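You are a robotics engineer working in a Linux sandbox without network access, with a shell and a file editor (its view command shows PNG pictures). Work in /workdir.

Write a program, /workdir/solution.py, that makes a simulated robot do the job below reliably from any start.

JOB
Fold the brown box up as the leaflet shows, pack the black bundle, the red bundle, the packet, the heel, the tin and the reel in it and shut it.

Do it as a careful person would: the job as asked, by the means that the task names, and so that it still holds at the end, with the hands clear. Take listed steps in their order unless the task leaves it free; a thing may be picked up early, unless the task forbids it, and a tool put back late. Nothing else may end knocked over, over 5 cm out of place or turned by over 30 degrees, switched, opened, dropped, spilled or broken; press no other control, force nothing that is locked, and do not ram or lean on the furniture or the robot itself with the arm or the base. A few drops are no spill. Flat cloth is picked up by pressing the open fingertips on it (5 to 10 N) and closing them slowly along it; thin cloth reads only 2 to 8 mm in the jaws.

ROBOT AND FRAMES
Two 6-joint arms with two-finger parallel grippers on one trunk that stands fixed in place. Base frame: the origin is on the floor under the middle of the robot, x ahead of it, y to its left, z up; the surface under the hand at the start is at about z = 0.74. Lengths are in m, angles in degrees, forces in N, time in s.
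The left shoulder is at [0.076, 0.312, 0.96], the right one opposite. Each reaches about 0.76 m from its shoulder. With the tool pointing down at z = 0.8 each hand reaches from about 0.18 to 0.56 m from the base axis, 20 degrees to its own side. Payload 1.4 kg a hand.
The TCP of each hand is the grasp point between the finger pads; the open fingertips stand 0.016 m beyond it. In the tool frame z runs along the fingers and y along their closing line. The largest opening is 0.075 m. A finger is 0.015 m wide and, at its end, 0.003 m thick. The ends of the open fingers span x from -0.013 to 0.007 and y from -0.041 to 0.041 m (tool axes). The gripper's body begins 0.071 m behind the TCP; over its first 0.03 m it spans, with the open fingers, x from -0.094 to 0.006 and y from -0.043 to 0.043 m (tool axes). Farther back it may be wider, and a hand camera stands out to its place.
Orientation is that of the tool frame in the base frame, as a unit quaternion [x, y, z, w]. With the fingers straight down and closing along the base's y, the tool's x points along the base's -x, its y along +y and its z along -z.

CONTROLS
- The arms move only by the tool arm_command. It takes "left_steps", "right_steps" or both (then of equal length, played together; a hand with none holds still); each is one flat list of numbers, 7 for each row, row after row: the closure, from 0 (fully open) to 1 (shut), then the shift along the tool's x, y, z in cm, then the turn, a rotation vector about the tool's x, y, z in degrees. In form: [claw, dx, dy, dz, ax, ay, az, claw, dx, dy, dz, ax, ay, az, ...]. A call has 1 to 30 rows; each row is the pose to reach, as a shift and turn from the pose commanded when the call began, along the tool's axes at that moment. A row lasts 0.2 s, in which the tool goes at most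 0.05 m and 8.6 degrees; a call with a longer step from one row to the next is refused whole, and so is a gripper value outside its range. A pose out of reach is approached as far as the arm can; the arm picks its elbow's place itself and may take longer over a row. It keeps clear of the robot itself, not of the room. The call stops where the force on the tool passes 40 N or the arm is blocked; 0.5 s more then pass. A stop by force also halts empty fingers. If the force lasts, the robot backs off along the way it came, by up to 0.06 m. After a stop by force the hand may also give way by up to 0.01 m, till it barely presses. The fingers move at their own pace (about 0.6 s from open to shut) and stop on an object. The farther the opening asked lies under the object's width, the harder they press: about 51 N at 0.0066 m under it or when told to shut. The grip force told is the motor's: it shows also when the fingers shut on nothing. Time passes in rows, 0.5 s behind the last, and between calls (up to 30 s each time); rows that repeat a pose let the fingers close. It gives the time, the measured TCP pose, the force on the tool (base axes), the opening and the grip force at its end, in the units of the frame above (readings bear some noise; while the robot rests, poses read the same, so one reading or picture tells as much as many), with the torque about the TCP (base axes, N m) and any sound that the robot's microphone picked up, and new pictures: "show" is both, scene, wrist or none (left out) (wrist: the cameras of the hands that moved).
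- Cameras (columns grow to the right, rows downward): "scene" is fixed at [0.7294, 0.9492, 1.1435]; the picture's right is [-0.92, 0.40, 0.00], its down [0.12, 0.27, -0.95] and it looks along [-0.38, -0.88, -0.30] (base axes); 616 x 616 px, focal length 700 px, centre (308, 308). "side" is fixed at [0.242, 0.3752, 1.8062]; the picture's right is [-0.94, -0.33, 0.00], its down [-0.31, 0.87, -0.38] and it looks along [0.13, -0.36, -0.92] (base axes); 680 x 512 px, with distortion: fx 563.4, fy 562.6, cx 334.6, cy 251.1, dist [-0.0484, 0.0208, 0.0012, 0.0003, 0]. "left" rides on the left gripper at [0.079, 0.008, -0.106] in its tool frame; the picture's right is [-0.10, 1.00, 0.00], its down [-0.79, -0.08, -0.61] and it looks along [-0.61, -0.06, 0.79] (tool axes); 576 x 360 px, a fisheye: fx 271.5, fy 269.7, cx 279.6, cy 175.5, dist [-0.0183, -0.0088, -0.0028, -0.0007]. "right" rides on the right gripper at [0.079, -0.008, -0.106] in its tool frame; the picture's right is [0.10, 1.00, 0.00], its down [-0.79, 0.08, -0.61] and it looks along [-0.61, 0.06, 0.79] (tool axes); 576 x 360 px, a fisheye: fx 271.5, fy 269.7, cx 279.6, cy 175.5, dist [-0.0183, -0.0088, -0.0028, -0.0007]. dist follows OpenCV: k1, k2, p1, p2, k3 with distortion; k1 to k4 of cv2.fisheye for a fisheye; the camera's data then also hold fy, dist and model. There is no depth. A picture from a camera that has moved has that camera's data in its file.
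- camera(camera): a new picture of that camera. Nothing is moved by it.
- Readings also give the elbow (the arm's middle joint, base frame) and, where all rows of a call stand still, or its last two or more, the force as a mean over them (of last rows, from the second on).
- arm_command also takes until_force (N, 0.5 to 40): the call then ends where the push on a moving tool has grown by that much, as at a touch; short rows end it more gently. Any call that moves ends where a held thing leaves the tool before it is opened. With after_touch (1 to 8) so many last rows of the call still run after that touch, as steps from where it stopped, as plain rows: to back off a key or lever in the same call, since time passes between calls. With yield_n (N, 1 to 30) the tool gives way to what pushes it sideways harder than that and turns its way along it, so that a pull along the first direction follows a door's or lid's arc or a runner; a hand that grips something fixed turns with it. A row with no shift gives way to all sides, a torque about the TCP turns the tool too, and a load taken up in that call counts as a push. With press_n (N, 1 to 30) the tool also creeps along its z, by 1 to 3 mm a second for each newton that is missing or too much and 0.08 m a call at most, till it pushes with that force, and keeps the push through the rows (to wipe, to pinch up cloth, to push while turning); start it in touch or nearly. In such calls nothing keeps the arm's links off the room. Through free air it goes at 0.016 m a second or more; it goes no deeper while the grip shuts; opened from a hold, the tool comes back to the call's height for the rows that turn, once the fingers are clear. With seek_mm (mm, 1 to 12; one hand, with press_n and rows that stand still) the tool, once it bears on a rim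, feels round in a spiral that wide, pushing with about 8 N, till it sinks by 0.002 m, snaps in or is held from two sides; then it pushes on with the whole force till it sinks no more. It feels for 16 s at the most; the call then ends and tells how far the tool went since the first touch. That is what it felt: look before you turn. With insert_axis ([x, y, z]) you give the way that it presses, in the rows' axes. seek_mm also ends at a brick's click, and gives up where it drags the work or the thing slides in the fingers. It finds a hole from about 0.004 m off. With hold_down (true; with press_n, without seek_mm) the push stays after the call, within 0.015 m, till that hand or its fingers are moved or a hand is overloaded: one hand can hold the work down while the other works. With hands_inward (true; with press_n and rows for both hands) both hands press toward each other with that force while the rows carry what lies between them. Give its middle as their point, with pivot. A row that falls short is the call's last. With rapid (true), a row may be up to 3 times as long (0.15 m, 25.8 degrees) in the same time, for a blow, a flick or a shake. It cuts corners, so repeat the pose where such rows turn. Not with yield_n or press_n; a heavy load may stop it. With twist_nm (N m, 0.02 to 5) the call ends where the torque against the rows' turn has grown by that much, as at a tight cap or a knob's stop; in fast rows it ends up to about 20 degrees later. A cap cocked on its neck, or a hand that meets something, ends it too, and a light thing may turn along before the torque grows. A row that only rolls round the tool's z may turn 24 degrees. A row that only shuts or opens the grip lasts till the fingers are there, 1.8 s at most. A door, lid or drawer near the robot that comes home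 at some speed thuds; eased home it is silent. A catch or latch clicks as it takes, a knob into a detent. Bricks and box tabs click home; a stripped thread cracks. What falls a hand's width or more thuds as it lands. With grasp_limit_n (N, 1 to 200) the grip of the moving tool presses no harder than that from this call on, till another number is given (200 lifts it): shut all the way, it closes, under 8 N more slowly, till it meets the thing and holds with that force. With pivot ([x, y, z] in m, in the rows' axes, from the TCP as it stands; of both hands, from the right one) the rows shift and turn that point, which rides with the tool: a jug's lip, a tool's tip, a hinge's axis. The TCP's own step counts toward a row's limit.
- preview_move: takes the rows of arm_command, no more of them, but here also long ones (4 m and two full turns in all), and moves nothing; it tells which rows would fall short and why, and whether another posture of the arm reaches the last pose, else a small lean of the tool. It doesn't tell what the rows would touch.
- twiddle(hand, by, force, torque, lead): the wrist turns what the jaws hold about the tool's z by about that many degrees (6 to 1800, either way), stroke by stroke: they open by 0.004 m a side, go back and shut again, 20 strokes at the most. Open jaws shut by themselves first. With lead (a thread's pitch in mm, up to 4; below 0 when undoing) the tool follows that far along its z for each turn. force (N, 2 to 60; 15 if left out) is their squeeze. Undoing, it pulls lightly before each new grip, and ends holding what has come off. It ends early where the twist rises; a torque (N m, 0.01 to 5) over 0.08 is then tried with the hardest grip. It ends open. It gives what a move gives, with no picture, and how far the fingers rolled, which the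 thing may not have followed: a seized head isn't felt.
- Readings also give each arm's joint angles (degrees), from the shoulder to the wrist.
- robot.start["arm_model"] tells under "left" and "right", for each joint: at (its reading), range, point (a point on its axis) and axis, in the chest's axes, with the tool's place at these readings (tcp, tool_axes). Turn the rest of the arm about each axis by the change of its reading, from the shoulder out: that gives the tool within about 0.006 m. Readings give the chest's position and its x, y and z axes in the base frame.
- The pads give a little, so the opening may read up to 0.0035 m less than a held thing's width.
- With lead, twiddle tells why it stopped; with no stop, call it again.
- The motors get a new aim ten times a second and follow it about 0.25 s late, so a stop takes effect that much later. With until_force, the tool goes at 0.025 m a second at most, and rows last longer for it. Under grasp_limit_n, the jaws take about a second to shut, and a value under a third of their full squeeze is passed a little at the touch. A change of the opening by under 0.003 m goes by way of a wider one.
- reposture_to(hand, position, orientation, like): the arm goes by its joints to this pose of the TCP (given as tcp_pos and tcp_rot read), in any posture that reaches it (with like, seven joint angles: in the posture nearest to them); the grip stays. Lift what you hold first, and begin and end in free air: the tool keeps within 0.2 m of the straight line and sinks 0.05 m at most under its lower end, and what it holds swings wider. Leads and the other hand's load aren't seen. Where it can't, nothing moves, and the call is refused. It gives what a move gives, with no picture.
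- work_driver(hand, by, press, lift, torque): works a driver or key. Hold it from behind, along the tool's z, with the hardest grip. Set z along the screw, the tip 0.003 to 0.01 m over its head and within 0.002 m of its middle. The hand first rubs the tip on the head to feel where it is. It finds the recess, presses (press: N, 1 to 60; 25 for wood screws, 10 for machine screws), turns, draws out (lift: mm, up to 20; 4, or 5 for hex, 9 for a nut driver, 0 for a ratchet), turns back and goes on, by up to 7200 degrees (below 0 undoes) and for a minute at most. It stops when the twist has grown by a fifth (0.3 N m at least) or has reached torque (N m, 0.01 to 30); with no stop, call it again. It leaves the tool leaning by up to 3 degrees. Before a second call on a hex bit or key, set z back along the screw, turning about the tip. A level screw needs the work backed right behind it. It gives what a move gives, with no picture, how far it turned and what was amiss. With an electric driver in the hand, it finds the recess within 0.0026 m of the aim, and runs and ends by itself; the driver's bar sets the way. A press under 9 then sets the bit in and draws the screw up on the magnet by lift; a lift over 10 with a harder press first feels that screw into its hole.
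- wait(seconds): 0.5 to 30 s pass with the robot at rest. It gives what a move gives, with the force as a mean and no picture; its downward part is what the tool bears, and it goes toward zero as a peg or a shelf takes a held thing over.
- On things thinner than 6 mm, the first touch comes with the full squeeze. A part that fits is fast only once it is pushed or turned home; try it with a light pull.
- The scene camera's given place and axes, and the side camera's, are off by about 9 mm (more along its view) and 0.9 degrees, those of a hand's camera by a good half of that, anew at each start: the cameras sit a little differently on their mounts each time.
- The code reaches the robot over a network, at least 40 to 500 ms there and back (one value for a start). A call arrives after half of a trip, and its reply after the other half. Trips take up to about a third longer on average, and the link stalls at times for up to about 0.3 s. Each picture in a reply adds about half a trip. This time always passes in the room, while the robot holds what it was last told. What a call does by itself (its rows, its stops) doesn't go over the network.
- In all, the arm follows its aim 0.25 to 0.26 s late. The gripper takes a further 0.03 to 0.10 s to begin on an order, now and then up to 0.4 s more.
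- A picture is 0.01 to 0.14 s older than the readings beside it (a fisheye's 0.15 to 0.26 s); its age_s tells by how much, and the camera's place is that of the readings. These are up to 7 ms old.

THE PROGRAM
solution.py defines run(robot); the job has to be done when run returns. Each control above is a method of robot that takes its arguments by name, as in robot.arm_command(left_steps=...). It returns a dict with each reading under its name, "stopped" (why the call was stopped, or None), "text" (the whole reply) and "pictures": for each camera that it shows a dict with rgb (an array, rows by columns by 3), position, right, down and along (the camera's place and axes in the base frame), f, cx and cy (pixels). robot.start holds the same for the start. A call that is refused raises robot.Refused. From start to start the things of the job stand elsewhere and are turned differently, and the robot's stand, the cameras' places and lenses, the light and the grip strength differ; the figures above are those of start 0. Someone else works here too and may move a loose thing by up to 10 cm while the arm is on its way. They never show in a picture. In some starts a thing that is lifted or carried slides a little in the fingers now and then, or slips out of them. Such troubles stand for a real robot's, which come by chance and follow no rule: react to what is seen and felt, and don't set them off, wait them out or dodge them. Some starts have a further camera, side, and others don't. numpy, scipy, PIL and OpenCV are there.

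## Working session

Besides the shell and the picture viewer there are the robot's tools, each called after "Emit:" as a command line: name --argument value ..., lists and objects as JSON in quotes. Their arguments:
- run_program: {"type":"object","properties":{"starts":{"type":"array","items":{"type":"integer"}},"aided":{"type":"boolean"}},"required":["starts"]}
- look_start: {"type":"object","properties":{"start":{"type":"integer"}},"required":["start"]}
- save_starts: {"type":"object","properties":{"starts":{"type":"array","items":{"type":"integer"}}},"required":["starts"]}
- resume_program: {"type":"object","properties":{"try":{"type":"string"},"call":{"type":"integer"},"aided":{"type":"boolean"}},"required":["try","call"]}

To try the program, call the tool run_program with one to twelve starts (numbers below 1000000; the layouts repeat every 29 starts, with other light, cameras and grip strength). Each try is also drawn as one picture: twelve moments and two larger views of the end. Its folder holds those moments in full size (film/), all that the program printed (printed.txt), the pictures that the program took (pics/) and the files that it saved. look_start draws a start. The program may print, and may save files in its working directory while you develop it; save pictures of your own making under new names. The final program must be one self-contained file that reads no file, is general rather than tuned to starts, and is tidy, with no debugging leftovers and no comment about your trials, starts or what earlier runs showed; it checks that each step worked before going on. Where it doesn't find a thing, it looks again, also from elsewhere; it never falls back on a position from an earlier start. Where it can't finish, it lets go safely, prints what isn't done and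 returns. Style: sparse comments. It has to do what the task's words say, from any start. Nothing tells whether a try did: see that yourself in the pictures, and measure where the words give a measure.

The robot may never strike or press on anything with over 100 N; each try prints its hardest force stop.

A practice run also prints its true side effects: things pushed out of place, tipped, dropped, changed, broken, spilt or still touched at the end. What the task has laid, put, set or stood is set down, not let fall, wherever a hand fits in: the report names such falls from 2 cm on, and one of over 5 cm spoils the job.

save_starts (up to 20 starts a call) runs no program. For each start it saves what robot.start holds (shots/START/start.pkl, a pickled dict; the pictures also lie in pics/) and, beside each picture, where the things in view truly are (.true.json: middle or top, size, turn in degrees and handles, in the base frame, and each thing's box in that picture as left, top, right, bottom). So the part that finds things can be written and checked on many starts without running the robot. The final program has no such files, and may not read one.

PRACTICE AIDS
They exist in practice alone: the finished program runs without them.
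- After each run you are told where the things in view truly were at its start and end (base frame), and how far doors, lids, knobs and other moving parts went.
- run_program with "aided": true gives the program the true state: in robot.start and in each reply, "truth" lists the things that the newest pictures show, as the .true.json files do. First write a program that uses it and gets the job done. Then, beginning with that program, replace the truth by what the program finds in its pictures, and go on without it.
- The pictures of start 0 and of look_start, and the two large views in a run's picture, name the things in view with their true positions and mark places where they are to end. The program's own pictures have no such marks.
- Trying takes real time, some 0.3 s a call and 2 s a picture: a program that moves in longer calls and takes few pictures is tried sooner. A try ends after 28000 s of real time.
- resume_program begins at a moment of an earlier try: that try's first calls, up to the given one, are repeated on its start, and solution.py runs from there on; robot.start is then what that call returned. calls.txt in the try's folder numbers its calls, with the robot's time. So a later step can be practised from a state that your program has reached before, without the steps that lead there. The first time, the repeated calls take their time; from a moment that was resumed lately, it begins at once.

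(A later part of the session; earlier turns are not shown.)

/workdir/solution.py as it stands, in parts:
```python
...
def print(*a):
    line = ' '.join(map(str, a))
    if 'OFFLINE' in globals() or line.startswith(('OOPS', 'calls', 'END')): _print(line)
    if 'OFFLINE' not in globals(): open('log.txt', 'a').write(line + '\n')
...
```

Emit:
run_program --starts '[72723,49695,21,22,23,24,26,44317,46468,70574]' --aided true

```text
start 72723: the program ran to its end; ended at 1286 s after 688 calls; force stops 1, the hardest at 40 N; side effects: none; picture: runs/106_start72723/film.png
truly, at the start (base frame, m): brown box middle [0.375, -0.068, 0.741], turned -100.0 degrees; black bundle middle [0.246, 0.162, 0.75], turned 114.0 degrees; brown box inside top [0.377, -0.069, 0.743], turned -100.0 degrees; red bundle middle [0.286, -0.375, 0.75], turned 101.0 degrees; packet middle [0.429, 0.123, 0.751], turned -164.0 degrees; heel middle [0.511, -0.302, 0.751], turned -174.0 degrees; tin middle [0.307, -0.296, 0.75], turned -68.0 degrees; reel middle [0.423, 0.192, 0.755], turned -59.0 degrees; brown box left front ear middle [0.295, 0.079, 0.741], turned to -0.0 degrees (shut 90.0, open 0.0); brown box left side middle [0.398, 0.061, 0.741], turned to 0.0 degrees (shut 90.0, open 0.0); brown box right side middle [0.352, -0.197, 0.741], turned to 0.0 degrees (shut 90.0, open 0.0); brown box right front ear middle [0.249, -0.179, 0.741], turned to -0.0 degrees (shut 90.0, open 0.0); brown box right back ear middle [0.454, -0.215, 0.741], turned to 0.0 degrees (shut 90.0, open 0.0); brown box front wall middle [0.273, -0.05, 0.741], turned to -0.0 degrees (shut 90.0, open 0.0); brown box wall top middle [0.245, -0.045, 0.741], turned to -0.0 degrees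 (shut 90.0, open 0.0); brown box inner wall middle [0.219, -0.04, 0.741], turned to -0.0 degrees (shut 90.0, open 0.0)
truly, at the end (base frame, m): brown box middle [0.386, -0.019, 0.741], turned -68.0 degrees; black bundle middle [0.381, 0.011, 0.753], turned 112.0 degrees; brown box inside top [0.388, -0.019, 0.743], turned -68.0 degrees; red bundle middle [0.397, -0.033, 0.753], turned 112.0 degrees; heel middle [0.384, -0.092, 0.754], turned 23.0 degrees; tin middle [0.445, -0.07, 0.753], turned 115.0 degrees; brown box right front ear middle [0.345, -0.119, 0.766], turned to 89.6 degrees (shut 90.0, open 0.0); brown box right side middle [0.427, -0.118, 0.766], turned to 89.7 degrees (shut 90.0, open 0.0); brown box right lid wing middle [0.429, -0.112, 0.768], turned to 90.6 degrees (shut 90.0, open 0.0); brown box left side middle [0.346, 0.08, 0.766], turned to 89.7 degrees (shut 90.0, open 0.0); brown box left lid wing middle [0.352, 0.077, 0.768], turned to 90.3 degrees (shut 90.0, open 0.0); brown box wall top middle [0.316, -0.048, 0.791], turned to 80.9 degrees (shut 90.0, open 0.0); brown box left back ear middle [0.427, 0.083, 0.766], turned to 89.6 degrees (shut 90.0, open 0.0); brown box front wall middle [0.313, -0.049, 0.766], turned to 89.5 degrees (shut 90.0, open 0.0); brown box inner wall middle [0.32, -0.046, 0.768], turned to 98.1 degrees (shut 90.0, open 0.0); brown box lid flap middle [0.324, -0.045, 0.764], turned to 84.9 degrees (shut 90.0, open 0.0)
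truly, parts that move: brown box left front ear turns from 90 (shut) to 0 (open) degrees: -0 at the start, -61 to 151.4 on the way, 89.6 at the end; brown box left side turns from 90 (shut) to 0 (open) degrees: 0 at the start, 0 to 155.4 on the way, 89.7 at the end; brown box right side turns from 90 (shut) to 0 (open) degrees: 0 at the start, 0 to 143.1 on the way, 89.7 at the end; brown box right front ear turns from 90 (shut) to 0 (open) degrees: -0 at the start, -19.5 to 146.9 on the way, 89.6 at the end; brown box right back ear turns from 90 (shut) to 0 (open) degrees: 0 at the start, -19.5 to 165.2 on the way, 87.7 at the end; brown box front wall turns from 90 (shut) to 0 (open) degrees: -0 at the start, -0 to 90.6 on the way, 89.5 at the end; brown box wall top turns from 90 (shut) to 0 (open) degrees: -0 at the start, -0 to 98.4 on the way, 80.9 at the end; brown box inner wall turns from 90 (shut) to 0 (open) degrees: -0 at the start, -0 to 110.1 on the way, 98.1 at the end
END ok back=nan lid=nan flap=85
calls 688 pics 222 real 1469 cpu 55 start 17:38:05

start 49695: the program ran to its end; ended at 1263 s after 648 calls; force stops 0; side effects: none; picture: runs/106_start49695/film.png
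truly, at the start (base frame, m): brown box middle [0.401, 0.035, 0.741], turned -90.0 degrees; black bundle middle [0.337, 0.253, 0.75], turned -79.0 degrees; brown box inside top [0.402, 0.035, 0.743], turned -90.0 degrees; red bundle middle [0.407, -0.203, 0.75], turned -132.0 degrees; packet middle [0.611, 0.238, 0.751], turned 54.0 degrees; heel middle [0.647, -0.169, 0.751], turned -62.0 degrees; tin middle [0.517, -0.188, 0.75], turned -142.0 degrees; reel middle [0.312, 0.315, 0.755], turned 93.0 degrees; brown box left side middle [0.401, 0.166, 0.741], turned to 0.0 degrees (shut 90.0, open 0.0); brown box left front ear middle [0.296, 0.166, 0.741], turned to -0.0 degrees (shut 90.0, open 0.0); brown box left back ear middle [0.504, 0.166, 0.741], turned to 0.0 degrees (shut 90.0, open 0.0); yellow duster middle [0.373, -0.577, 0.74]; brown box front wall middle [0.297, 0.035, 0.741], turned to -0.0 degrees (shut 90.0, open 0.0); brown box left lid wing middle [0.606, 0.156, 0.741], turned to 0.0 degrees (shut 90.0, open 0.0); brown box wall top middle [0.269, 0.035, 0.741], turned to -0.0 degrees (shut 90.0, open 0.0); brown box back wall middle [0.504, 0.035, 0.741], turned to -0.0 degrees (shut 90.0, open 0.0)
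truly, at the end (base frame, m): brown box middle [0.408, -0.008, 0.741], turned -69.0 degrees; black bundle middle [0.4, 0.021, 0.753], turned -66.0 degrees; brown box inside top [0.41, -0.007, 0.743], turned -69.0 degrees; red bundle middle [0.418, -0.021, 0.753], turned -70.0 degrees; packet middle [0.361, 0.049, 0.754], turned 21.0 degrees; heel middle [0.405, -0.074, 0.754], turned -158.0 degrees; tin middle [0.47, -0.063, 0.753], turned -52.0 degrees; reel middle [0.418, 0.068, 0.758], turned 44.0 degrees; brown box right front ear middle [0.365, -0.107, 0.766], turned to 89.6 degrees (shut 90.0, open 0.0); brown box left side middle [0.37, 0.092, 0.766], turned to 89.7 degrees (shut 90.0, open 0.0); brown box left lid wing middle [0.377, 0.089, 0.768], turned to 90.1 degrees (shut 90.0, open 0.0); brown box right side middle [0.446, -0.108, 0.766], turned to 89.7 degrees (shut 90.0, open 0.0); brown box right lid wing middle [0.449, -0.101, 0.768], turned to 90.8 degrees (shut 90.0, open 0.0); brown box left back ear middle [0.451, 0.093, 0.766], turned to 89.4 degrees (shut 90.0, open 0.0); brown box wall top middle [0.337, -0.035, 0.791], turned to 81.4 degrees (shut 90.0, open 0.0); brown box left front ear middle [0.31, 0.037, 0.766], turned to 89.6 degrees (shut 90.0, open 0.0)
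truly, parts that move: brown box left side turns from 90 (shut) to 0 (open) degrees: 0 at the start, 0 to 147.7 on the way, 89.7 at the end; brown box left front ear turns from 90 (shut) to 0 (open) degrees: -0 at the start, -32.4 to 151.3 on the way, 89.6 at the end; brown box left back ear turns from 90 (shut) to 0 (open) degrees: 0 at the start, -32.4 to 169.2 on the way, 89.4 at the end; brown box front wall turns from 90 (shut) to 0 (open) degrees: -0 at the start, -0.9 to 90.6 on the way, 89.5 at the end; brown box left lid wing turns from 90 (shut) to 0 (open) degrees: 0 at the start, 0 to 158 on the way, 90.1 at the end; brown box wall top turns from 90 (shut) to 0 (open) degrees: -0 at the start, -0 to 98.4 on the way, 81.4 at the end; brown box back wall turns from 90 (shut) to 0 (open) degrees: -0 at the start, -0.7 to 90.6 on the way, 87.6 at the end; brown box right front ear turns from 90 (shut) to 0 (open) degrees: -0 at the start, -18.9 to 145.9 on the way, 89.6 at the end
END ok back=nan lid=nan flap=nan
calls 648 pics 213 real 1458 cpu 55 start 17:39:07

start 21: the program ran to its end; ended at 1349 s after 670 calls; force stops 0; side effects: none; picture: runs/106_start21/film.png
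truly, at the start (base frame, m): brown box middle [0.394, -0.002, 0.741], turned -96.0 degrees; black bundle middle [0.225, 0.202, 0.75], turned 173.0 degrees; brown box inside top [0.396, -0.003, 0.743], turned -96.0 degrees; red bundle middle [0.304, -0.284, 0.75], turned -173.0 degrees; packet middle [0.641, 0.213, 0.751], turned -156.0 degrees; heel middle [0.625, -0.238, 0.751], turned -136.0 degrees; tin middle [0.526, -0.244, 0.75], turned 45.0 degrees; reel middle [0.408, 0.204, 0.755], turned 3.0 degrees; brown box right front ear middle [0.276, -0.121, 0.741], turned to -0.0 degrees (shut 90.0, open 0.0); brown box right side middle [0.38, -0.133, 0.741], turned to 0.0 degrees (shut 90.0, open 0.0); brown box front wall middle [0.291, 0.009, 0.741], turned to -0.0 degrees (shut 90.0, open 0.0); brown box wall top middle [0.263, 0.012, 0.741], turned to -0.0 degrees (shut 90.0, open 0.0); brown box right back ear middle [0.483, -0.144, 0.741], turned to 0.0 degrees (shut 90.0, open 0.0); brown box inner wall middle [0.236, 0.015, 0.741], turned to -0.0 degrees (shut 90.0, open 0.0); brown box back wall middle [0.497, -0.013, 0.741], turned to -0.0 degrees (shut 90.0, open 0.0); grey heel lift middle [0.592, 0.68, 0.744], turned -94.0 degrees
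truly, at the end (base frame, m): brown box middle [0.396, -0.015, 0.741], turned -66.0 degrees; black bundle middle [0.394, 0.013, 0.753], turned -65.0 degrees; brown box inside top [0.398, -0.015, 0.743], turned -66.0 degrees; red bundle middle [0.404, -0.032, 0.753], turned -67.0 degrees; packet middle [0.351, 0.04, 0.754], turned -156.0 degrees; heel middle [0.396, -0.083, 0.754], turned 25.0 degrees; tin middle [0.457, -0.059, 0.753], turned 142.0 degrees; reel middle [0.401, 0.061, 0.758], turned -164.0 degrees; brown box right front ear middle [0.359, -0.117, 0.766], turned to 89.6 degrees (shut 90.0, open 0.0); brown box wall top middle [0.327, -0.047, 0.791], turned to 78.5 degrees (shut 90.0, open 0.0); brown box right side middle [0.44, -0.113, 0.766], turned to 89.7 degrees (shut 90.0, open 0.0); brown box right lid wing middle [0.442, -0.106, 0.768], turned to 90.4 degrees (shut 90.0, open 0.0); brown box left side middle [0.352, 0.082, 0.766], turned to 89.7 degrees (shut 90.0, open 0.0); brown box left lid wing middle [0.358, 0.079, 0.768], turned to 90.3 degrees (shut 90.0, open 0.0); brown box left back ear middle [0.433, 0.088, 0.766], turned to 89.6 degrees (shut 90.0, open 0.0); brown box front wall middle [0.324, -0.048, 0.766], turned to 89.5 degrees (shut 90.0, open 0.0)
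truly, parts that move: brown box right front ear turns from 90 (shut) to 0 (open) degrees: -0 at the start, -18.3 to 147.2 on the way, 89.6 at the end; brown box right side turns from 90 (shut) to 0 (open) degrees: 0 at the start, 0 to 142.6 on the way, 89.7 at the end; brown box front wall turns from 90 (shut) to 0 (open) degrees: -0 at the start, -0 to 90.6 on the way, 89.5 at the end; brown box wall top turns from 90 (shut) to 0 (open) degrees: -0 at the start, -0 to 98.7 on the way, 78.5 at the end; brown box right back ear turns from 90 (shut) to 0 (open) degrees: 0 at the start, -18.2 to 171 on the way, 90.9 at the end; brown box inner wall turns from 90 (shut) to 0 (open) degrees: -0 at the start, -0 to 112.6 on the way, 100.4 at the end; brown box back wall turns from 90 (shut) to 0 (open) degrees: -0 at the start, -1.1 to 90.5 on the way, 87.4 at the end; brown box left front ear turns from 90 (shut) to 0 (open) degrees: -0 at the start, -42 to 148.5 on the way, 89.6 at the end
END ok back=nan lid=nan flap=nan
calls 670 pics 214 real 1506 cpu 54 start 17:38:06

start 22: the program ran to its end; ended at 1312 s after 699 calls; force stops 0; side effects: none; picture: runs/106_start22/film.png
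truly, at the start (base frame, m): brown box middle [0.391, -0.047, 0.741], turned -94.0 degrees; black bundle middle [0.272, 0.169, 0.75], turned -15.0 degrees; brown box inside top [0.393, -0.047, 0.743], turned -94.0 degrees; red bundle middle [0.296, -0.266, 0.75], turned -85.0 degrees; packet middle [0.543, 0.166, 0.751], turned -111.0 degrees; heel middle [0.657, -0.324, 0.751], turned 26.0 degrees; tin middle [0.445, -0.31, 0.75], turned 157.0 degrees; reel middle [0.409, 0.185, 0.755], turned -126.0 degrees; brown box left front ear middle [0.296, 0.092, 0.741], turned to -0.0 degrees (shut 90.0, open 0.0); brown box left side middle [0.401, 0.084, 0.741], turned to 0.0 degrees (shut 90.0, open 0.0); brown box front wall middle [0.288, -0.039, 0.741], turned to -0.0 degrees (shut 90.0, open 0.0); brown box wall top middle [0.26, -0.037, 0.741], turned to -0.0 degrees (shut 90.0, open 0.0); brown box inner wall middle [0.233, -0.035, 0.741], turned to -0.0 degrees (shut 90.0, open 0.0); brown box left back ear middle [0.504, 0.076, 0.741], turned to 0.0 degrees (shut 90.0, open 0.0); brown box back wall middle [0.495, -0.054, 0.741], turned to -0.0 degrees (shut 90.0, open 0.0); yellow duster middle [0.323, -0.677, 0.74]
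truly, at the end (base frame, m): brown box middle [0.4, -0.015, 0.741], turned -64.0 degrees; black bundle middle [0.391, 0.013, 0.753], turned 115.0 degrees; brown box inside top [0.401, -0.014, 0.743], turned -64.0 degrees; red bundle middle [0.41, -0.028, 0.753], turned -65.0 degrees; packet middle [0.346, 0.035, 0.754], turned -154.0 degrees; heel middle [0.406, -0.091, 0.754], turned -154.0 degrees; tin middle [0.463, -0.059, 0.753], turned -108.0 degrees; reel middle [0.397, 0.06, 0.758], turned -151.0 degrees; brown box right front ear middle [0.366, -0.118, 0.766], turned to 89.6 degrees (shut 90.0, open 0.0); brown box wall top middle [0.331, -0.049, 0.791], turned to 81.3 degrees (shut 90.0, open 0.0); brown box left lid wing middle [0.359, 0.079, 0.768], turned to 89.1 degrees (shut 90.0, open 0.0); brown box left side middle [0.353, 0.081, 0.766], turned to 89.7 degrees (shut 90.0, open 0.0); brown box right side middle [0.447, -0.111, 0.766], turned to 89.7 degrees (shut 90.0, open 0.0); brown box right lid wing middle [0.449, -0.104, 0.768], turned to 90.6 degrees (shut 90.0, open 0.0); brown box left back ear middle [0.433, 0.089, 0.766], turned to 89.4 degrees (shut 90.0, open 0.0); brown box front wall middle [0.328, -0.05, 0.766], turned to 89.5 degrees (shut 90.0, open 0.0)
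truly, parts that move: brown box left front ear turns from 90 (shut) to 0 (open) degrees: -0 at the start, -69.6 to 156.6 on the way, 89.6 at the end; brown box left side turns from 90 (shut) to 0 (open) degrees: 0 at the start, 0 to 158 on the way, 89.7 at the end; brown box front wall turns from 90 (shut) to 0 (open) degrees: -0 at the start, -0.1 to 90.6 on the way, 89.5 at the end; brown box wall top turns from 90 (shut) to 0 (open) degrees: -0 at the start, -0 to 97.9 on the way, 81.3 at the end; brown box inner wall turns from 90 (shut) to 0 (open) degrees: -0 at the start, -0 to 110.9 on the way, 97.7 at the end; brown box left back ear turns from 90 (shut) to 0 (open) degrees: 0 at the start, -69.6 to 171.7 on the way, 89.4 at the end; brown box back wall turns from 90 (shut) to 0 (open) degrees: -0 at the start, -0.5 to 90.6 on the way, 87.4 at the end; brown box right front ear turns from 90 (shut) to 0 (open) degrees: -0 at the start, -26.9 to 151.3 on the way, 89.6 at the end
END ok back=nan lid=nan flap=nan
calls 699 pics 226 real 1498 cpu 58 start 17:38:46

start 23: the program ran to its end; ended at 1418 s after 690 calls; force stops 0; side effects: none; picture: runs/106_start23/film.png
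truly, at the start (base frame, m): brown box middle [0.429, -0.105, 0.741], turned -91.0 degrees; black bundle middle [0.298, 0.128, 0.75], turned 73.0 degrees; brown box inside top [0.431, -0.105, 0.743], turned -91.0 degrees; red bundle middle [0.415, -0.344, 0.75], turned -152.0 degrees; packet middle [0.61, 0.076, 0.751], turned -44.0 degrees; heel middle [0.277, -0.389, 0.751], turned -169.0 degrees; tin middle [0.661, -0.352, 0.75], turned 41.0 degrees; reel middle [0.472, 0.095, 0.755], turned 97.0 degrees; brown box right front ear middle [0.322, -0.233, 0.741], turned to -0.0 degrees (shut 90.0, open 0.0); brown box right side middle [0.427, -0.236, 0.741], turned to 0.0 degrees (shut 90.0, open 0.0); brown box right back ear middle [0.53, -0.238, 0.741], turned to 0.0 degrees (shut 90.0, open 0.0); brown box front wall middle [0.326, -0.103, 0.741], turned to -0.0 degrees (shut 90.0, open 0.0); brown box wall top middle [0.298, -0.102, 0.741], turned to -0.0 degrees (shut 90.0, open 0.0); brown box inner wall middle [0.27, -0.101, 0.741], turned to -0.0 degrees (shut 90.0, open 0.0); brown box back wall middle [0.533, -0.107, 0.741], turned to -0.0 degrees (shut 90.0, open 0.0); brown box right lid wing middle [0.632, -0.23, 0.741], turned to 0.0 degrees (shut 90.0, open 0.0)
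truly, at the end (base frame, m): brown box middle [0.386, -0.021, 0.741], turned -68.0 degrees; black bundle middle [0.385, 0.006, 0.753], turned 106.0 degrees; brown box inside top [0.388, -0.02, 0.743], turned -68.0 degrees; red bundle middle [0.4, -0.036, 0.753], turned -69.0 degrees; packet middle [0.34, 0.036, 0.754], turned 20.0 degrees; heel middle [0.384, -0.099, 0.754], turned 24.0 degrees; tin middle [0.438, -0.071, 0.753], turned 135.0 degrees; reel middle [0.393, 0.053, 0.758], turned 65.0 degrees; brown box right front ear middle [0.344, -0.121, 0.766], turned to 89.6 degrees (shut 90.0, open 0.0); brown box right side middle [0.426, -0.12, 0.766], turned to 89.7 degrees (shut 90.0, open 0.0); brown box left side middle [0.347, 0.078, 0.766], turned to 89.7 degrees (shut 90.0, open 0.0); brown box left lid wing middle [0.353, 0.076, 0.768], turned to 89.5 degrees (shut 90.0, open 0.0); brown box right lid wing middle [0.428, -0.114, 0.768], turned to 90.5 degrees (shut 90.0, open 0.0); brown box wall top middle [0.316, -0.049, 0.791], turned to 80.0 degrees (shut 90.0, open 0.0); brown box left back ear middle [0.428, 0.081, 0.766], turned to 89.4 degrees (shut 90.0, open 0.0); brown box front wall middle [0.313, -0.05, 0.766], turned to 89.5 degrees (shut 90.0, open 0.0)
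truly, parts that move: brown box right front ear turns from 90 (shut) to 0 (open) degrees: -0 at the start, -9 to 148.8 on the way, 89.6 at the end; brown box right side turns from 90 (shut) to 0 (open) degrees: 0 at the start, 0 to 138.9 on the way, 89.7 at the end; brown box right back ear turns from 90 (shut) to 0 (open) degrees: 0 at the start, -9 to 165.9 on the way, 90.6 at the end; brown box front wall turns from 90 (shut) to 0 (open) degrees: -0 at the start, -0.5 to 90.6 on the way, 89.5 at the end; brown box wall top turns from 90 (shut) to 0 (open) degrees: -0 at the start, -0 to 97.7 on the way, 80 at the end; brown box inner wall turns from 90 (shut) to 0 (open) degrees: -0 at the start, -0 to 110 on the way, 99 at the end; brown box back wall turns from 90 (shut) to 0 (open) degrees: -0 at the start, -0.8 to 90.6 on the way, 87.5 at the end; brown box right lid wing turns from 90 (shut) to 0 (open) degrees: 0 at the start, 0 to 159.9 on the way, 90.5 at the end
END ok back=nan lid=nan flap=nan
calls 690 pics 220 real 1579 cpu 57 start 17:38:06

start 24: the program ran to its end; ended at 1409 s after 700 calls; force stops 0; side effects: none; picture: runs/106_start24/film.png
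truly, at the start (base frame, m): brown box middle [0.415, 0.074, 0.741], turned -76.0 degrees; black bundle middle [0.276, 0.288, 0.75], turned -34.0 degrees; brown box inside top [0.417, 0.074, 0.743], turned -76.0 degrees; red bundle middle [0.341, -0.175, 0.75], turned -180.0 degrees; packet middle [0.5, 0.29, 0.751], turned -10.0 degrees; heel middle [0.636, -0.108, 0.751], turned 171.0 degrees; tin middle [0.53, -0.162, 0.75], turned -157.0 degrees; reel middle [0.613, 0.323, 0.755], turned 99.0 degrees; brown box left side middle [0.384, 0.201, 0.741], turned to 0.0 degrees (shut 90.0, open 0.0); brown box left front ear middle [0.282, 0.176, 0.741], turned to -0.0 degrees (shut 90.0, open 0.0); brown box left back ear middle [0.484, 0.225, 0.741], turned to 0.0 degrees (shut 90.0, open 0.0); yellow duster middle [0.373, -0.577, 0.74]; brown box front wall middle [0.314, 0.049, 0.741], turned to -0.0 degrees (shut 90.0, open 0.0); brown box wall top middle [0.287, 0.043, 0.741], turned to -0.0 degrees (shut 90.0, open 0.0); brown box back wall middle [0.516, 0.098, 0.741], turned to -0.0 degrees (shut 90.0, open 0.0); brown box inner wall middle [0.26, 0.036, 0.741], turned to -0.0 degrees (shut 90.0, open 0.0)
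truly, at the end (base frame, m): brown box middle [0.392, -0.002, 0.741], turned -69.0 degrees; black bundle middle [0.384, 0.029, 0.753], turned -68.0 degrees; brown box inside top [0.394, -0.001, 0.743], turned -69.0 degrees; red bundle middle [0.406, -0.013, 0.753], turned 112.0 degrees; packet middle [0.343, 0.052, 0.754], turned 20.0 degrees; heel middle [0.393, -0.073, 0.754], turned -161.0 degrees; tin middle [0.449, -0.047, 0.753], turned -65.0 degrees; reel middle [0.398, 0.075, 0.758], turned 50.0 degrees; brown box right front ear middle [0.35, -0.102, 0.766], turned to 89.6 degrees (shut 90.0, open 0.0); brown box left side middle [0.353, 0.097, 0.766], turned to 89.7 degrees (shut 90.0, open 0.0); brown box left lid wing middle [0.359, 0.095, 0.768], turned to 90.0 degrees (shut 90.0, open 0.0); brown box right side middle [0.431, -0.101, 0.766], turned to 89.7 degrees (shut 90.0, open 0.0); brown box right lid wing middle [0.434, -0.095, 0.768], turned to 90.4 degrees (shut 90.0, open 0.0); brown box left back ear middle [0.434, 0.099, 0.766], turned to 89.4 degrees (shut 90.0, open 0.0); brown box wall top middle [0.321, -0.03, 0.791], turned to 79.8 degrees (shut 90.0, open 0.0); brown box left front ear middle [0.293, 0.042, 0.766], turned to 89.6 degrees (shut 90.0, open 0.0)
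truly, parts that move: brown box left side turns from 90 (shut) to 0 (open) degrees: 0 at the start, 0 to 147.4 on the way, 89.7 at the end; brown box left front ear turns from 90 (shut) to 0 (open) degrees: -0 at the start, -31 to 145.4 on the way, 89.6 at the end; brown box left back ear turns from 90 (shut) to 0 (open) degrees: 0 at the start, -30.9 to 166.2 on the way, 89.4 at the end; brown box front wall turns from 90 (shut) to 0 (open) degrees: -0 at the start, -0 to 90.6 on the way, 89.5 at the end; brown box wall top turns from 90 (shut) to 0 (open) degrees: -0 at the start, -0 to 98.5 on the way, 79.8 at the end; brown box back wall turns from 90 (shut) to 0 (open) degrees: -0 at the start, -0.8 to 90.6 on the way, 87.8 at the end; brown box inner wall turns from 90 (shut) to 0 (open) degrees: -0 at the start, -0 to 110.5 on the way, 99.2 at the end; brown box right front ear turns from 90 (shut) to 0 (open) degrees: -0 at the start, -10.2 to 146.1 on the way, 89.6 at the end
END ok back=nan lid=nan flap=nan
calls 700 pics 226 real 1582 cpu 60 start 17:38:42

start 26: the program ran to its end; ended at 1654 s after 895 calls; force stops 0; side effects: none; picture: runs/106_start26/film.png
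truly, at the start (base frame, m): brown box middle [0.406, -0.028, 0.741], turned -101.0 degrees; black bundle middle [0.429, 0.219, 0.75], turned 16.0 degrees; brown box inside top [0.408, -0.028, 0.743], turned -101.0 degrees; red bundle middle [0.321, -0.332, 0.75], turned 29.0 degrees; packet middle [0.626, 0.212, 0.751], turned 66.0 degrees; heel middle [0.586, -0.272, 0.751], turned -37.0 degrees; tin middle [0.326, -0.212, 0.75], turned 145.0 degrees; reel middle [0.509, 0.167, 0.755], turned -103.0 degrees; brown box right side middle [0.38, -0.156, 0.741], turned to 0.0 degrees (shut 90.0, open 0.0); brown box left front ear middle [0.329, 0.122, 0.741], turned to -0.0 degrees (shut 90.0, open 0.0); brown box right front ear middle [0.277, -0.135, 0.741], turned to -0.0 degrees (shut 90.0, open 0.0); brown box left side middle [0.432, 0.101, 0.741], turned to 0.0 degrees (shut 90.0, open 0.0); brown box right back ear middle [0.481, -0.177, 0.741], turned to 0.0 degrees (shut 90.0, open 0.0); brown box front wall middle [0.304, -0.007, 0.741], turned to -0.0 degrees (shut 90.0, open 0.0); brown box wall top middle [0.277, -0.001, 0.741], turned to -0.0 degrees (shut 90.0, open 0.0); brown box inner wall middle [0.25, 0.004, 0.741], turned to -0.0 degrees (shut 90.0, open 0.0)
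truly, at the end (base frame, m): brown box middle [0.389, -0.007, 0.741], turned -63.0 degrees; black bundle middle [0.385, 0.018, 0.753], turned 116.0 degrees; brown box inside top [0.391, -0.006, 0.743], turned -63.0 degrees; red bundle middle [0.414, -0.017, 0.753], turned -63.0 degrees; packet middle [0.339, 0.046, 0.754], turned 26.0 degrees; heel middle [0.393, -0.077, 0.754], turned 25.0 degrees; tin middle [0.453, -0.053, 0.753], turned -124.0 degrees; reel middle [0.392, 0.073, 0.758], turned -148.0 degrees; brown box left side middle [0.341, 0.088, 0.766], turned to 89.8 degrees (shut 90.0, open 0.0); brown box left lid wing middle [0.347, 0.086, 0.768], turned to 90.8 degrees (shut 90.0, open 0.0); brown box wall top middle [0.322, -0.041, 0.791], turned to 80.3 degrees (shut 90.0, open 0.0); brown box right side middle [0.438, -0.101, 0.766], turned to 89.7 degrees (shut 90.0, open 0.0); brown box left back ear middle [0.42, 0.098, 0.766], turned to 91.0 degrees (shut 90.0, open 0.0); brown box right lid wing middle [0.44, -0.095, 0.768], turned to 90.3 degrees (shut 90.0, open 0.0); brown box front wall middle [0.319, -0.043, 0.766], turned to 89.5 degrees (shut 90.0, open 0.0); brown box inner wall middle [0.325, -0.039, 0.768], turned to 98.8 degrees (shut 90.0, open 0.0)
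truly, parts that move: brown box right side turns from 90 (shut) to 0 (open) degrees: 0 at the start, 0 to 144.1 on the way, 89.7 at the end; brown box left front ear turns from 90 (shut) to 0 (open) degrees: -0 at the start, -58.8 to 150.5 on the way, 89.6 at the end; brown box right front ear turns from 90 (shut) to 0 (open) degrees: -0 at the start, -22.3 to 151.5 on the way, 89.6 at the end; brown box left side turns from 90 (shut) to 0 (open) degrees: 0 at the start, -0.1 to 154.7 on the way, 89.8 at the end; brown box right back ear turns from 90 (shut) to 0 (open) degrees: 0 at the start, -22.2 to 166 on the way, 88.9 at the end; brown box front wall turns from 90 (shut) to 0 (open) degrees: -0 at the start, -0 to 90.6 on the way, 89.5 at the end; brown box wall top turns from 90 (shut) to 0 (open) degrees: -0 at the start, -0 to 98.3 on the way, 80.3 at the end; brown box inner wall turns from 90 (shut) to 0 (open) degrees: -0 at the start, -0 to 110 on the way, 98.8 at the end
END ok back=nan lid=nan flap=nan
calls 895 pics 285 real 1891 cpu 68 start 17:38:44

start 44317: the program ran to its end; ended at 1307 s after 655 calls; force stops 0; side effects: none; picture: runs/106_start44317/film.png
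truly, at the start (base frame, m): brown box middle [0.436, 0.003, 0.741], turned -88.0 degrees; black bundle middle [0.379, 0.231, 0.75], turned 108.0 degrees; brown box inside top [0.437, 0.003, 0.743], turned -88.0 degrees; red bundle middle [0.507, -0.284, 0.75], turned -92.0 degrees; packet middle [0.653, 0.272, 0.751], turned 150.0 degrees; heel middle [0.398, -0.201, 0.751], turned 15.0 degrees; tin middle [0.621, -0.209, 0.75], turned 122.0 degrees; reel middle [0.538, 0.238, 0.755], turned -24.0 degrees; yellow duster middle [0.373, -0.627, 0.74]; brown box left front ear middle [0.326, 0.131, 0.741], turned to -0.0 degrees (shut 90.0, open 0.0); pink sock middle [0.64, -0.732, 0.743]; brown box right front ear middle [0.335, -0.131, 0.741], turned to -0.0 degrees (shut 90.0, open 0.0)
truly, at the end (base frame, m): brown box middle [0.389, -0.011, 0.741], turned -66.0 degrees; black bundle middle [0.388, 0.018, 0.753], turned 110.0 degrees; brown box inside top [0.391, -0.01, 0.743], turned -66.0 degrees; red bundle middle [0.404, -0.025, 0.753], turned -67.0 degrees; packet middle [0.346, 0.046, 0.754], turned -158.0 degrees; heel middle [0.39, -0.087, 0.754], turned 24.0 degrees; tin middle [0.446, -0.064, 0.753], turned -147.0 degrees; reel middle [0.399, 0.067, 0.758], turned -72.0 degrees; brown box right front ear middle [0.352, -0.112, 0.766], turned to 89.6 degrees (shut 90.0, open 0.0); brown box left side middle [0.346, 0.087, 0.766], turned to 89.7 degrees (shut 90.0, open 0.0); brown box left lid wing middle [0.352, 0.084, 0.768], turned to 90.5 degrees (shut 90.0, open 0.0); brown box wall top middle [0.32, -0.042, 0.791], turned to 79.9 degrees (shut 90.0, open 0.0); brown box right side middle [0.433, -0.108, 0.766], turned to 89.7 degrees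 (shut 90.0, open 0.0); brown box right lid wing middle [0.435, -0.102, 0.768], turned to 90.2 degrees (shut 90.0, open 0.0); brown box left back ear middle [0.427, 0.092, 0.766], turned to 89.6 degrees (shut 90.0, open 0.0); brown box front wall middle [0.317, -0.043, 0.766], turned to 89.5 degrees (shut 90.0, open 0.0)
truly, parts that move: brown box left front ear turns from 90 (shut) to 0 (open) degrees: -0 at the start, -69.8 to 152.9 on the way, 89.6 at the end; brown box right front ear turns from 90 (shut) to 0 (open) degrees: -0 at the start, -14.5 to 149 on the way, 89.6 at the end; brown box left side turns from 90 (shut) to 0 (open) degrees: 0 at the start, 0 to 158.1 on the way, 89.7 at the end; brown box right side turns from 90 (shut) to 0 (open) degrees: 0 at the start, 0 to 141.5 on the way, 89.7 at the end; brown box wall top turns from 90 (shut) to 0 (open) degrees: -0 at the start, -0 to 97.5 on the way, 79.9 at the end; brown box inner wall turns from 90 (shut) to 0 (open) degrees: -0 at the start, -0 to 110.8 on the way, 99.2 at the end; brown box front wall turns from 90 (shut) to 0 (open) degrees: -0 at the start, -0 to 90.6 on the way, 89.5 at the end; brown box left back ear turns from 90 (shut) to 0 (open) degrees: 0 at the start, -69.8 to 168.7 on the way, 89.6 at the end
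END ok back=nan lid=nan flap=nan
calls 655 pics 209 real 1427 cpu 57 start 17:38:05

start 46468: the program ran to its end; ended at 1245 s after 651 calls; force stops 0; side effects: fb straps red was dropped, not set down; red bundle was let fall 8 cm into its place; picture: runs/106_start46468/film.png
truly, at the start (base frame, m): brown box middle [0.392, 0.04, 0.741], turned -90.0 degrees; black bundle middle [0.257, 0.29, 0.75], turned 21.0 degrees; brown box inside top [0.393, 0.04, 0.743], turned -90.0 degrees; red bundle middle [0.434, -0.251, 0.75], turned -116.0 degrees; packet middle [0.478, 0.25, 0.751], turned 163.0 degrees; heel middle [0.68, -0.226, 0.751], turned 73.0 degrees; tin middle [0.585, -0.205, 0.75], turned -2.0 degrees; reel middle [0.565, 0.24, 0.755], turned 147.0 degrees; yellow duster middle [0.373, -0.577, 0.74]; brown box left front ear middle [0.287, 0.172, 0.741], turned to -0.0 degrees (shut 90.0, open 0.0); brown box left side middle [0.392, 0.171, 0.741], turned to 0.0 degrees (shut 90.0, open 0.0); brown box right front ear middle [0.286, -0.091, 0.741], turned to -0.0 degrees (shut 90.0, open 0.0); grey heel lift middle [0.642, 0.73, 0.744], turned -94.0 degrees
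truly, at the end (base frame, m): brown box middle [0.39, -0.008, 0.741], turned -69.0 degrees; black bundle middle [0.382, 0.022, 0.753], turned 111.0 degrees; brown box inside top [0.392, -0.008, 0.743], turned -69.0 degrees; red bundle middle [0.401, -0.019, 0.753], turned -69.0 degrees; packet middle [0.343, 0.048, 0.754], turned -160.0 degrees; heel middle [0.386, -0.079, 0.754], turned -158.0 degrees; tin middle [0.449, -0.059, 0.753], turned 92.0 degrees; reel middle [0.4, 0.069, 0.758], turned 100.0 degrees; brown box left side middle [0.352, 0.091, 0.766], turned to 89.7 degrees (shut 90.0, open 0.0); brown box left lid wing middle [0.358, 0.088, 0.768], turned to 90.6 degrees (shut 90.0, open 0.0); brown box right front ear middle [0.348, -0.108, 0.766], turned to 89.6 degrees (shut 90.0, open 0.0); brown box left back ear middle [0.432, 0.093, 0.766], turned to 89.6 degrees (shut 90.0, open 0.0); brown box right side middle [0.429, -0.108, 0.766], turned to 89.7 degrees (shut 90.0, open 0.0); brown box right lid wing middle [0.432, -0.102, 0.768], turned to 90.2 degrees (shut 90.0, open 0.0); brown box wall top middle [0.319, -0.036, 0.791], turned to 78.2 degrees (shut 90.0, open 0.0); brown box left front ear middle [0.292, 0.036, 0.766], turned to 89.6 degrees (shut 90.0, open 0.0)
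truly, parts that move: brown box left front ear turns from 90 (shut) to 0 (open) degrees: -0 at the start, -55.3 to 147.9 on the way, 89.6 at the end; brown box left side turns from 90 (shut) to 0 (open) degrees: 0 at the start, 0 to 153.7 on the way, 89.7 at the end; brown box right front ear turns from 90 (shut) to 0 (open) degrees: -0 at the start, -10.4 to 150.6 on the way, 89.6 at the end; brown box right side turns from 90 (shut) to 0 (open) degrees: 0 at the start, 0 to 139.5 on the way, 89.7 at the end; brown box front wall turns from 90 (shut) to 0 (open) degrees: -0 at the start, -0.2 to 90.7 on the way, 89.5 at the end; brown box wall top turns from 90 (shut) to 0 (open) degrees: -0 at the start, -0 to 98.4 on the way, 78.2 at the end; brown box inner wall turns from 90 (shut) to 0 (open) degrees: -0 at the start, -0 to 110.8 on the way, 100.8 at the end; brown box left back ear turns from 90 (shut) to 0 (open) degrees: 0 at the start, -55.2 to 168.3 on the way, 89.6 at the end
END ok back=nan lid=nan flap=nan
calls 651 pics 214 real 1414 cpu 58 start 17:39:11

start 70574: the program ran to its end; ended at 1240 s after 637 calls; force stops 0; side effects: none; picture: runs/106_start70574/film.png
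truly, at the start (base frame, m): brown box middle [0.411, 0.011, 0.741], turned -87.0 degrees; black bundle middle [0.266, 0.263, 0.75], turned 41.0 degrees; brown box inside top [0.413, 0.011, 0.743], turned -87.0 degrees; red bundle middle [0.258, -0.293, 0.75], turned -11.0 degrees; packet middle [0.618, 0.263, 0.751], turned 145.0 degrees; heel middle [0.469, -0.181, 0.751], turned 151.0 degrees; tin middle [0.417, -0.29, 0.75], turned -37.0 degrees; reel middle [0.459, 0.259, 0.755], turned -71.0 degrees; brown box right front ear middle [0.313, -0.125, 0.741], turned to -0.0 degrees (shut 90.0, open 0.0); brown box right side middle [0.418, -0.12, 0.741], turned to 0.0 degrees (shut 90.0, open 0.0); brown box front wall middle [0.307, 0.006, 0.741], turned to -0.0 degrees (shut 90.0, open 0.0); brown box wall top middle [0.279, 0.004, 0.741], turned to -0.0 degrees (shut 90.0, open 0.0); brown box inner wall middle [0.252, 0.003, 0.741], turned to -0.0 degrees (shut 90.0, open 0.0); brown box right back ear middle [0.521, -0.114, 0.741], turned to 0.0 degrees (shut 90.0, open 0.0); brown box back wall middle [0.515, 0.017, 0.741], turned to -0.0 degrees (shut 90.0, open 0.0); brown box left front ear middle [0.299, 0.136, 0.741], turned to -0.0 degrees (shut 90.0, open 0.0)
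truly, at the end (base frame, m): brown box middle [0.395, 0.006, 0.741], turned -62.0 degrees; black bundle middle [0.384, 0.035, 0.753], turned 118.0 degrees; brown box inside top [0.396, 0.007, 0.743], turned -62.0 degrees; red bundle middle [0.406, -0.004, 0.753], turned -65.0 degrees; packet middle [0.345, 0.057, 0.754], turned -153.0 degrees; heel middle [0.4, -0.07, 0.754], turned -152.0 degrees; tin middle [0.457, -0.04, 0.753], turned 57.0 degrees; reel middle [0.394, 0.08, 0.758], turned 108.0 degrees; brown box right front ear middle [0.363, -0.097, 0.766], turned to 89.6 degrees (shut 90.0, open 0.0); brown box left side middle [0.345, 0.101, 0.766], turned to 89.7 degrees (shut 90.0, open 0.0); brown box left lid wing middle [0.352, 0.099, 0.768], turned to 91.5 degrees (shut 90.0, open 0.0); brown box left back ear middle [0.425, 0.112, 0.766], turned to 89.7 degrees (shut 90.0, open 0.0); brown box wall top middle [0.327, -0.029, 0.791], turned to 79.1 degrees (shut 90.0, open 0.0); brown box right side middle [0.444, -0.088, 0.766], turned to 89.7 degrees (shut 90.0, open 0.0); brown box right lid wing middle [0.446, -0.082, 0.768], turned to 90.2 degrees (shut 90.0, open 0.0); brown box front wall middle [0.324, -0.03, 0.766], turned to 89.5 degrees (shut 90.0, open 0.0)
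truly, parts that move: brown box right front ear turns from 90 (shut) to 0 (open) degrees: -0 at the start, -17.3 to 149.4 on the way, 89.6 at the end; brown box right side turns from 90 (shut) to 0 (open) degrees: 0 at the start, 0 to 142.4 on the way, 89.7 at the end; brown box front wall turns from 90 (shut) to 0 (open) degrees: -0 at the start, -0 to 90.6 on the way, 89.5 at the end; brown box wall top turns from 90 (shut) to 0 (open) degrees: -0 at the start, -0 to 97.6 on the way, 79.1 at the end; brown box inner wall turns from 90 (shut) to 0 (open) degrees: -0 at the start, -0 to 110.1 on the way, 99.9 at the end; brown box right back ear turns from 90 (shut) to 0 (open) degrees: 0 at the start, -17.3 to 167.5 on the way, 87.8 at the end; brown box back wall turns from 90 (shut) to 0 (open) degrees: -0 at the start, -1.2 to 90.5 on the way, 87.5 at the end; brown box left front ear turns from 90 (shut) to 0 (open) degrees: -0 at the start, -51.7 to 150.9 on the way, 89.6 at the end
END ok back=nan lid=nan flap=nan
calls 637 pics 213 real 1413 cpu 53 start 17:38:43
```

```bash
cd /workdir && diff -r src keep/src_106 && cat src/*.py > solution.py && python3 -m py_compile solution.py && wc solution.py && diff solution.py keep/solution_104.py; python3 -c "print([29*(3000+37*i)+l for i,l in enumerate((21,22,23,24,26,20,7,12,11,18,5,8))])"; grep -n -i "truth\|open(\|pickle\|imwrite\|debug" solution.py
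```

```text
  2335  14177 116403 solution.py
2309c2309
<         heights = iter((48, 45, 44, 44))
---
>         heights = iter((50, 45, 44, 44))
2320c2320
<         self.ensure("the lid does not stay shut", lambda: self.swing() > 179.2 and self.match > 0.8, shut, "back", "lid")
---
>         self.ensure("the lid does not stay shut", lambda: self.swing() > 177.5 and self.match > 0.8, shut, "back", "lid")
[87021, 88095, 89169, 90243, 91318, 92385, 93445, 94523, 95595, 96675, 97735, 98811]
```

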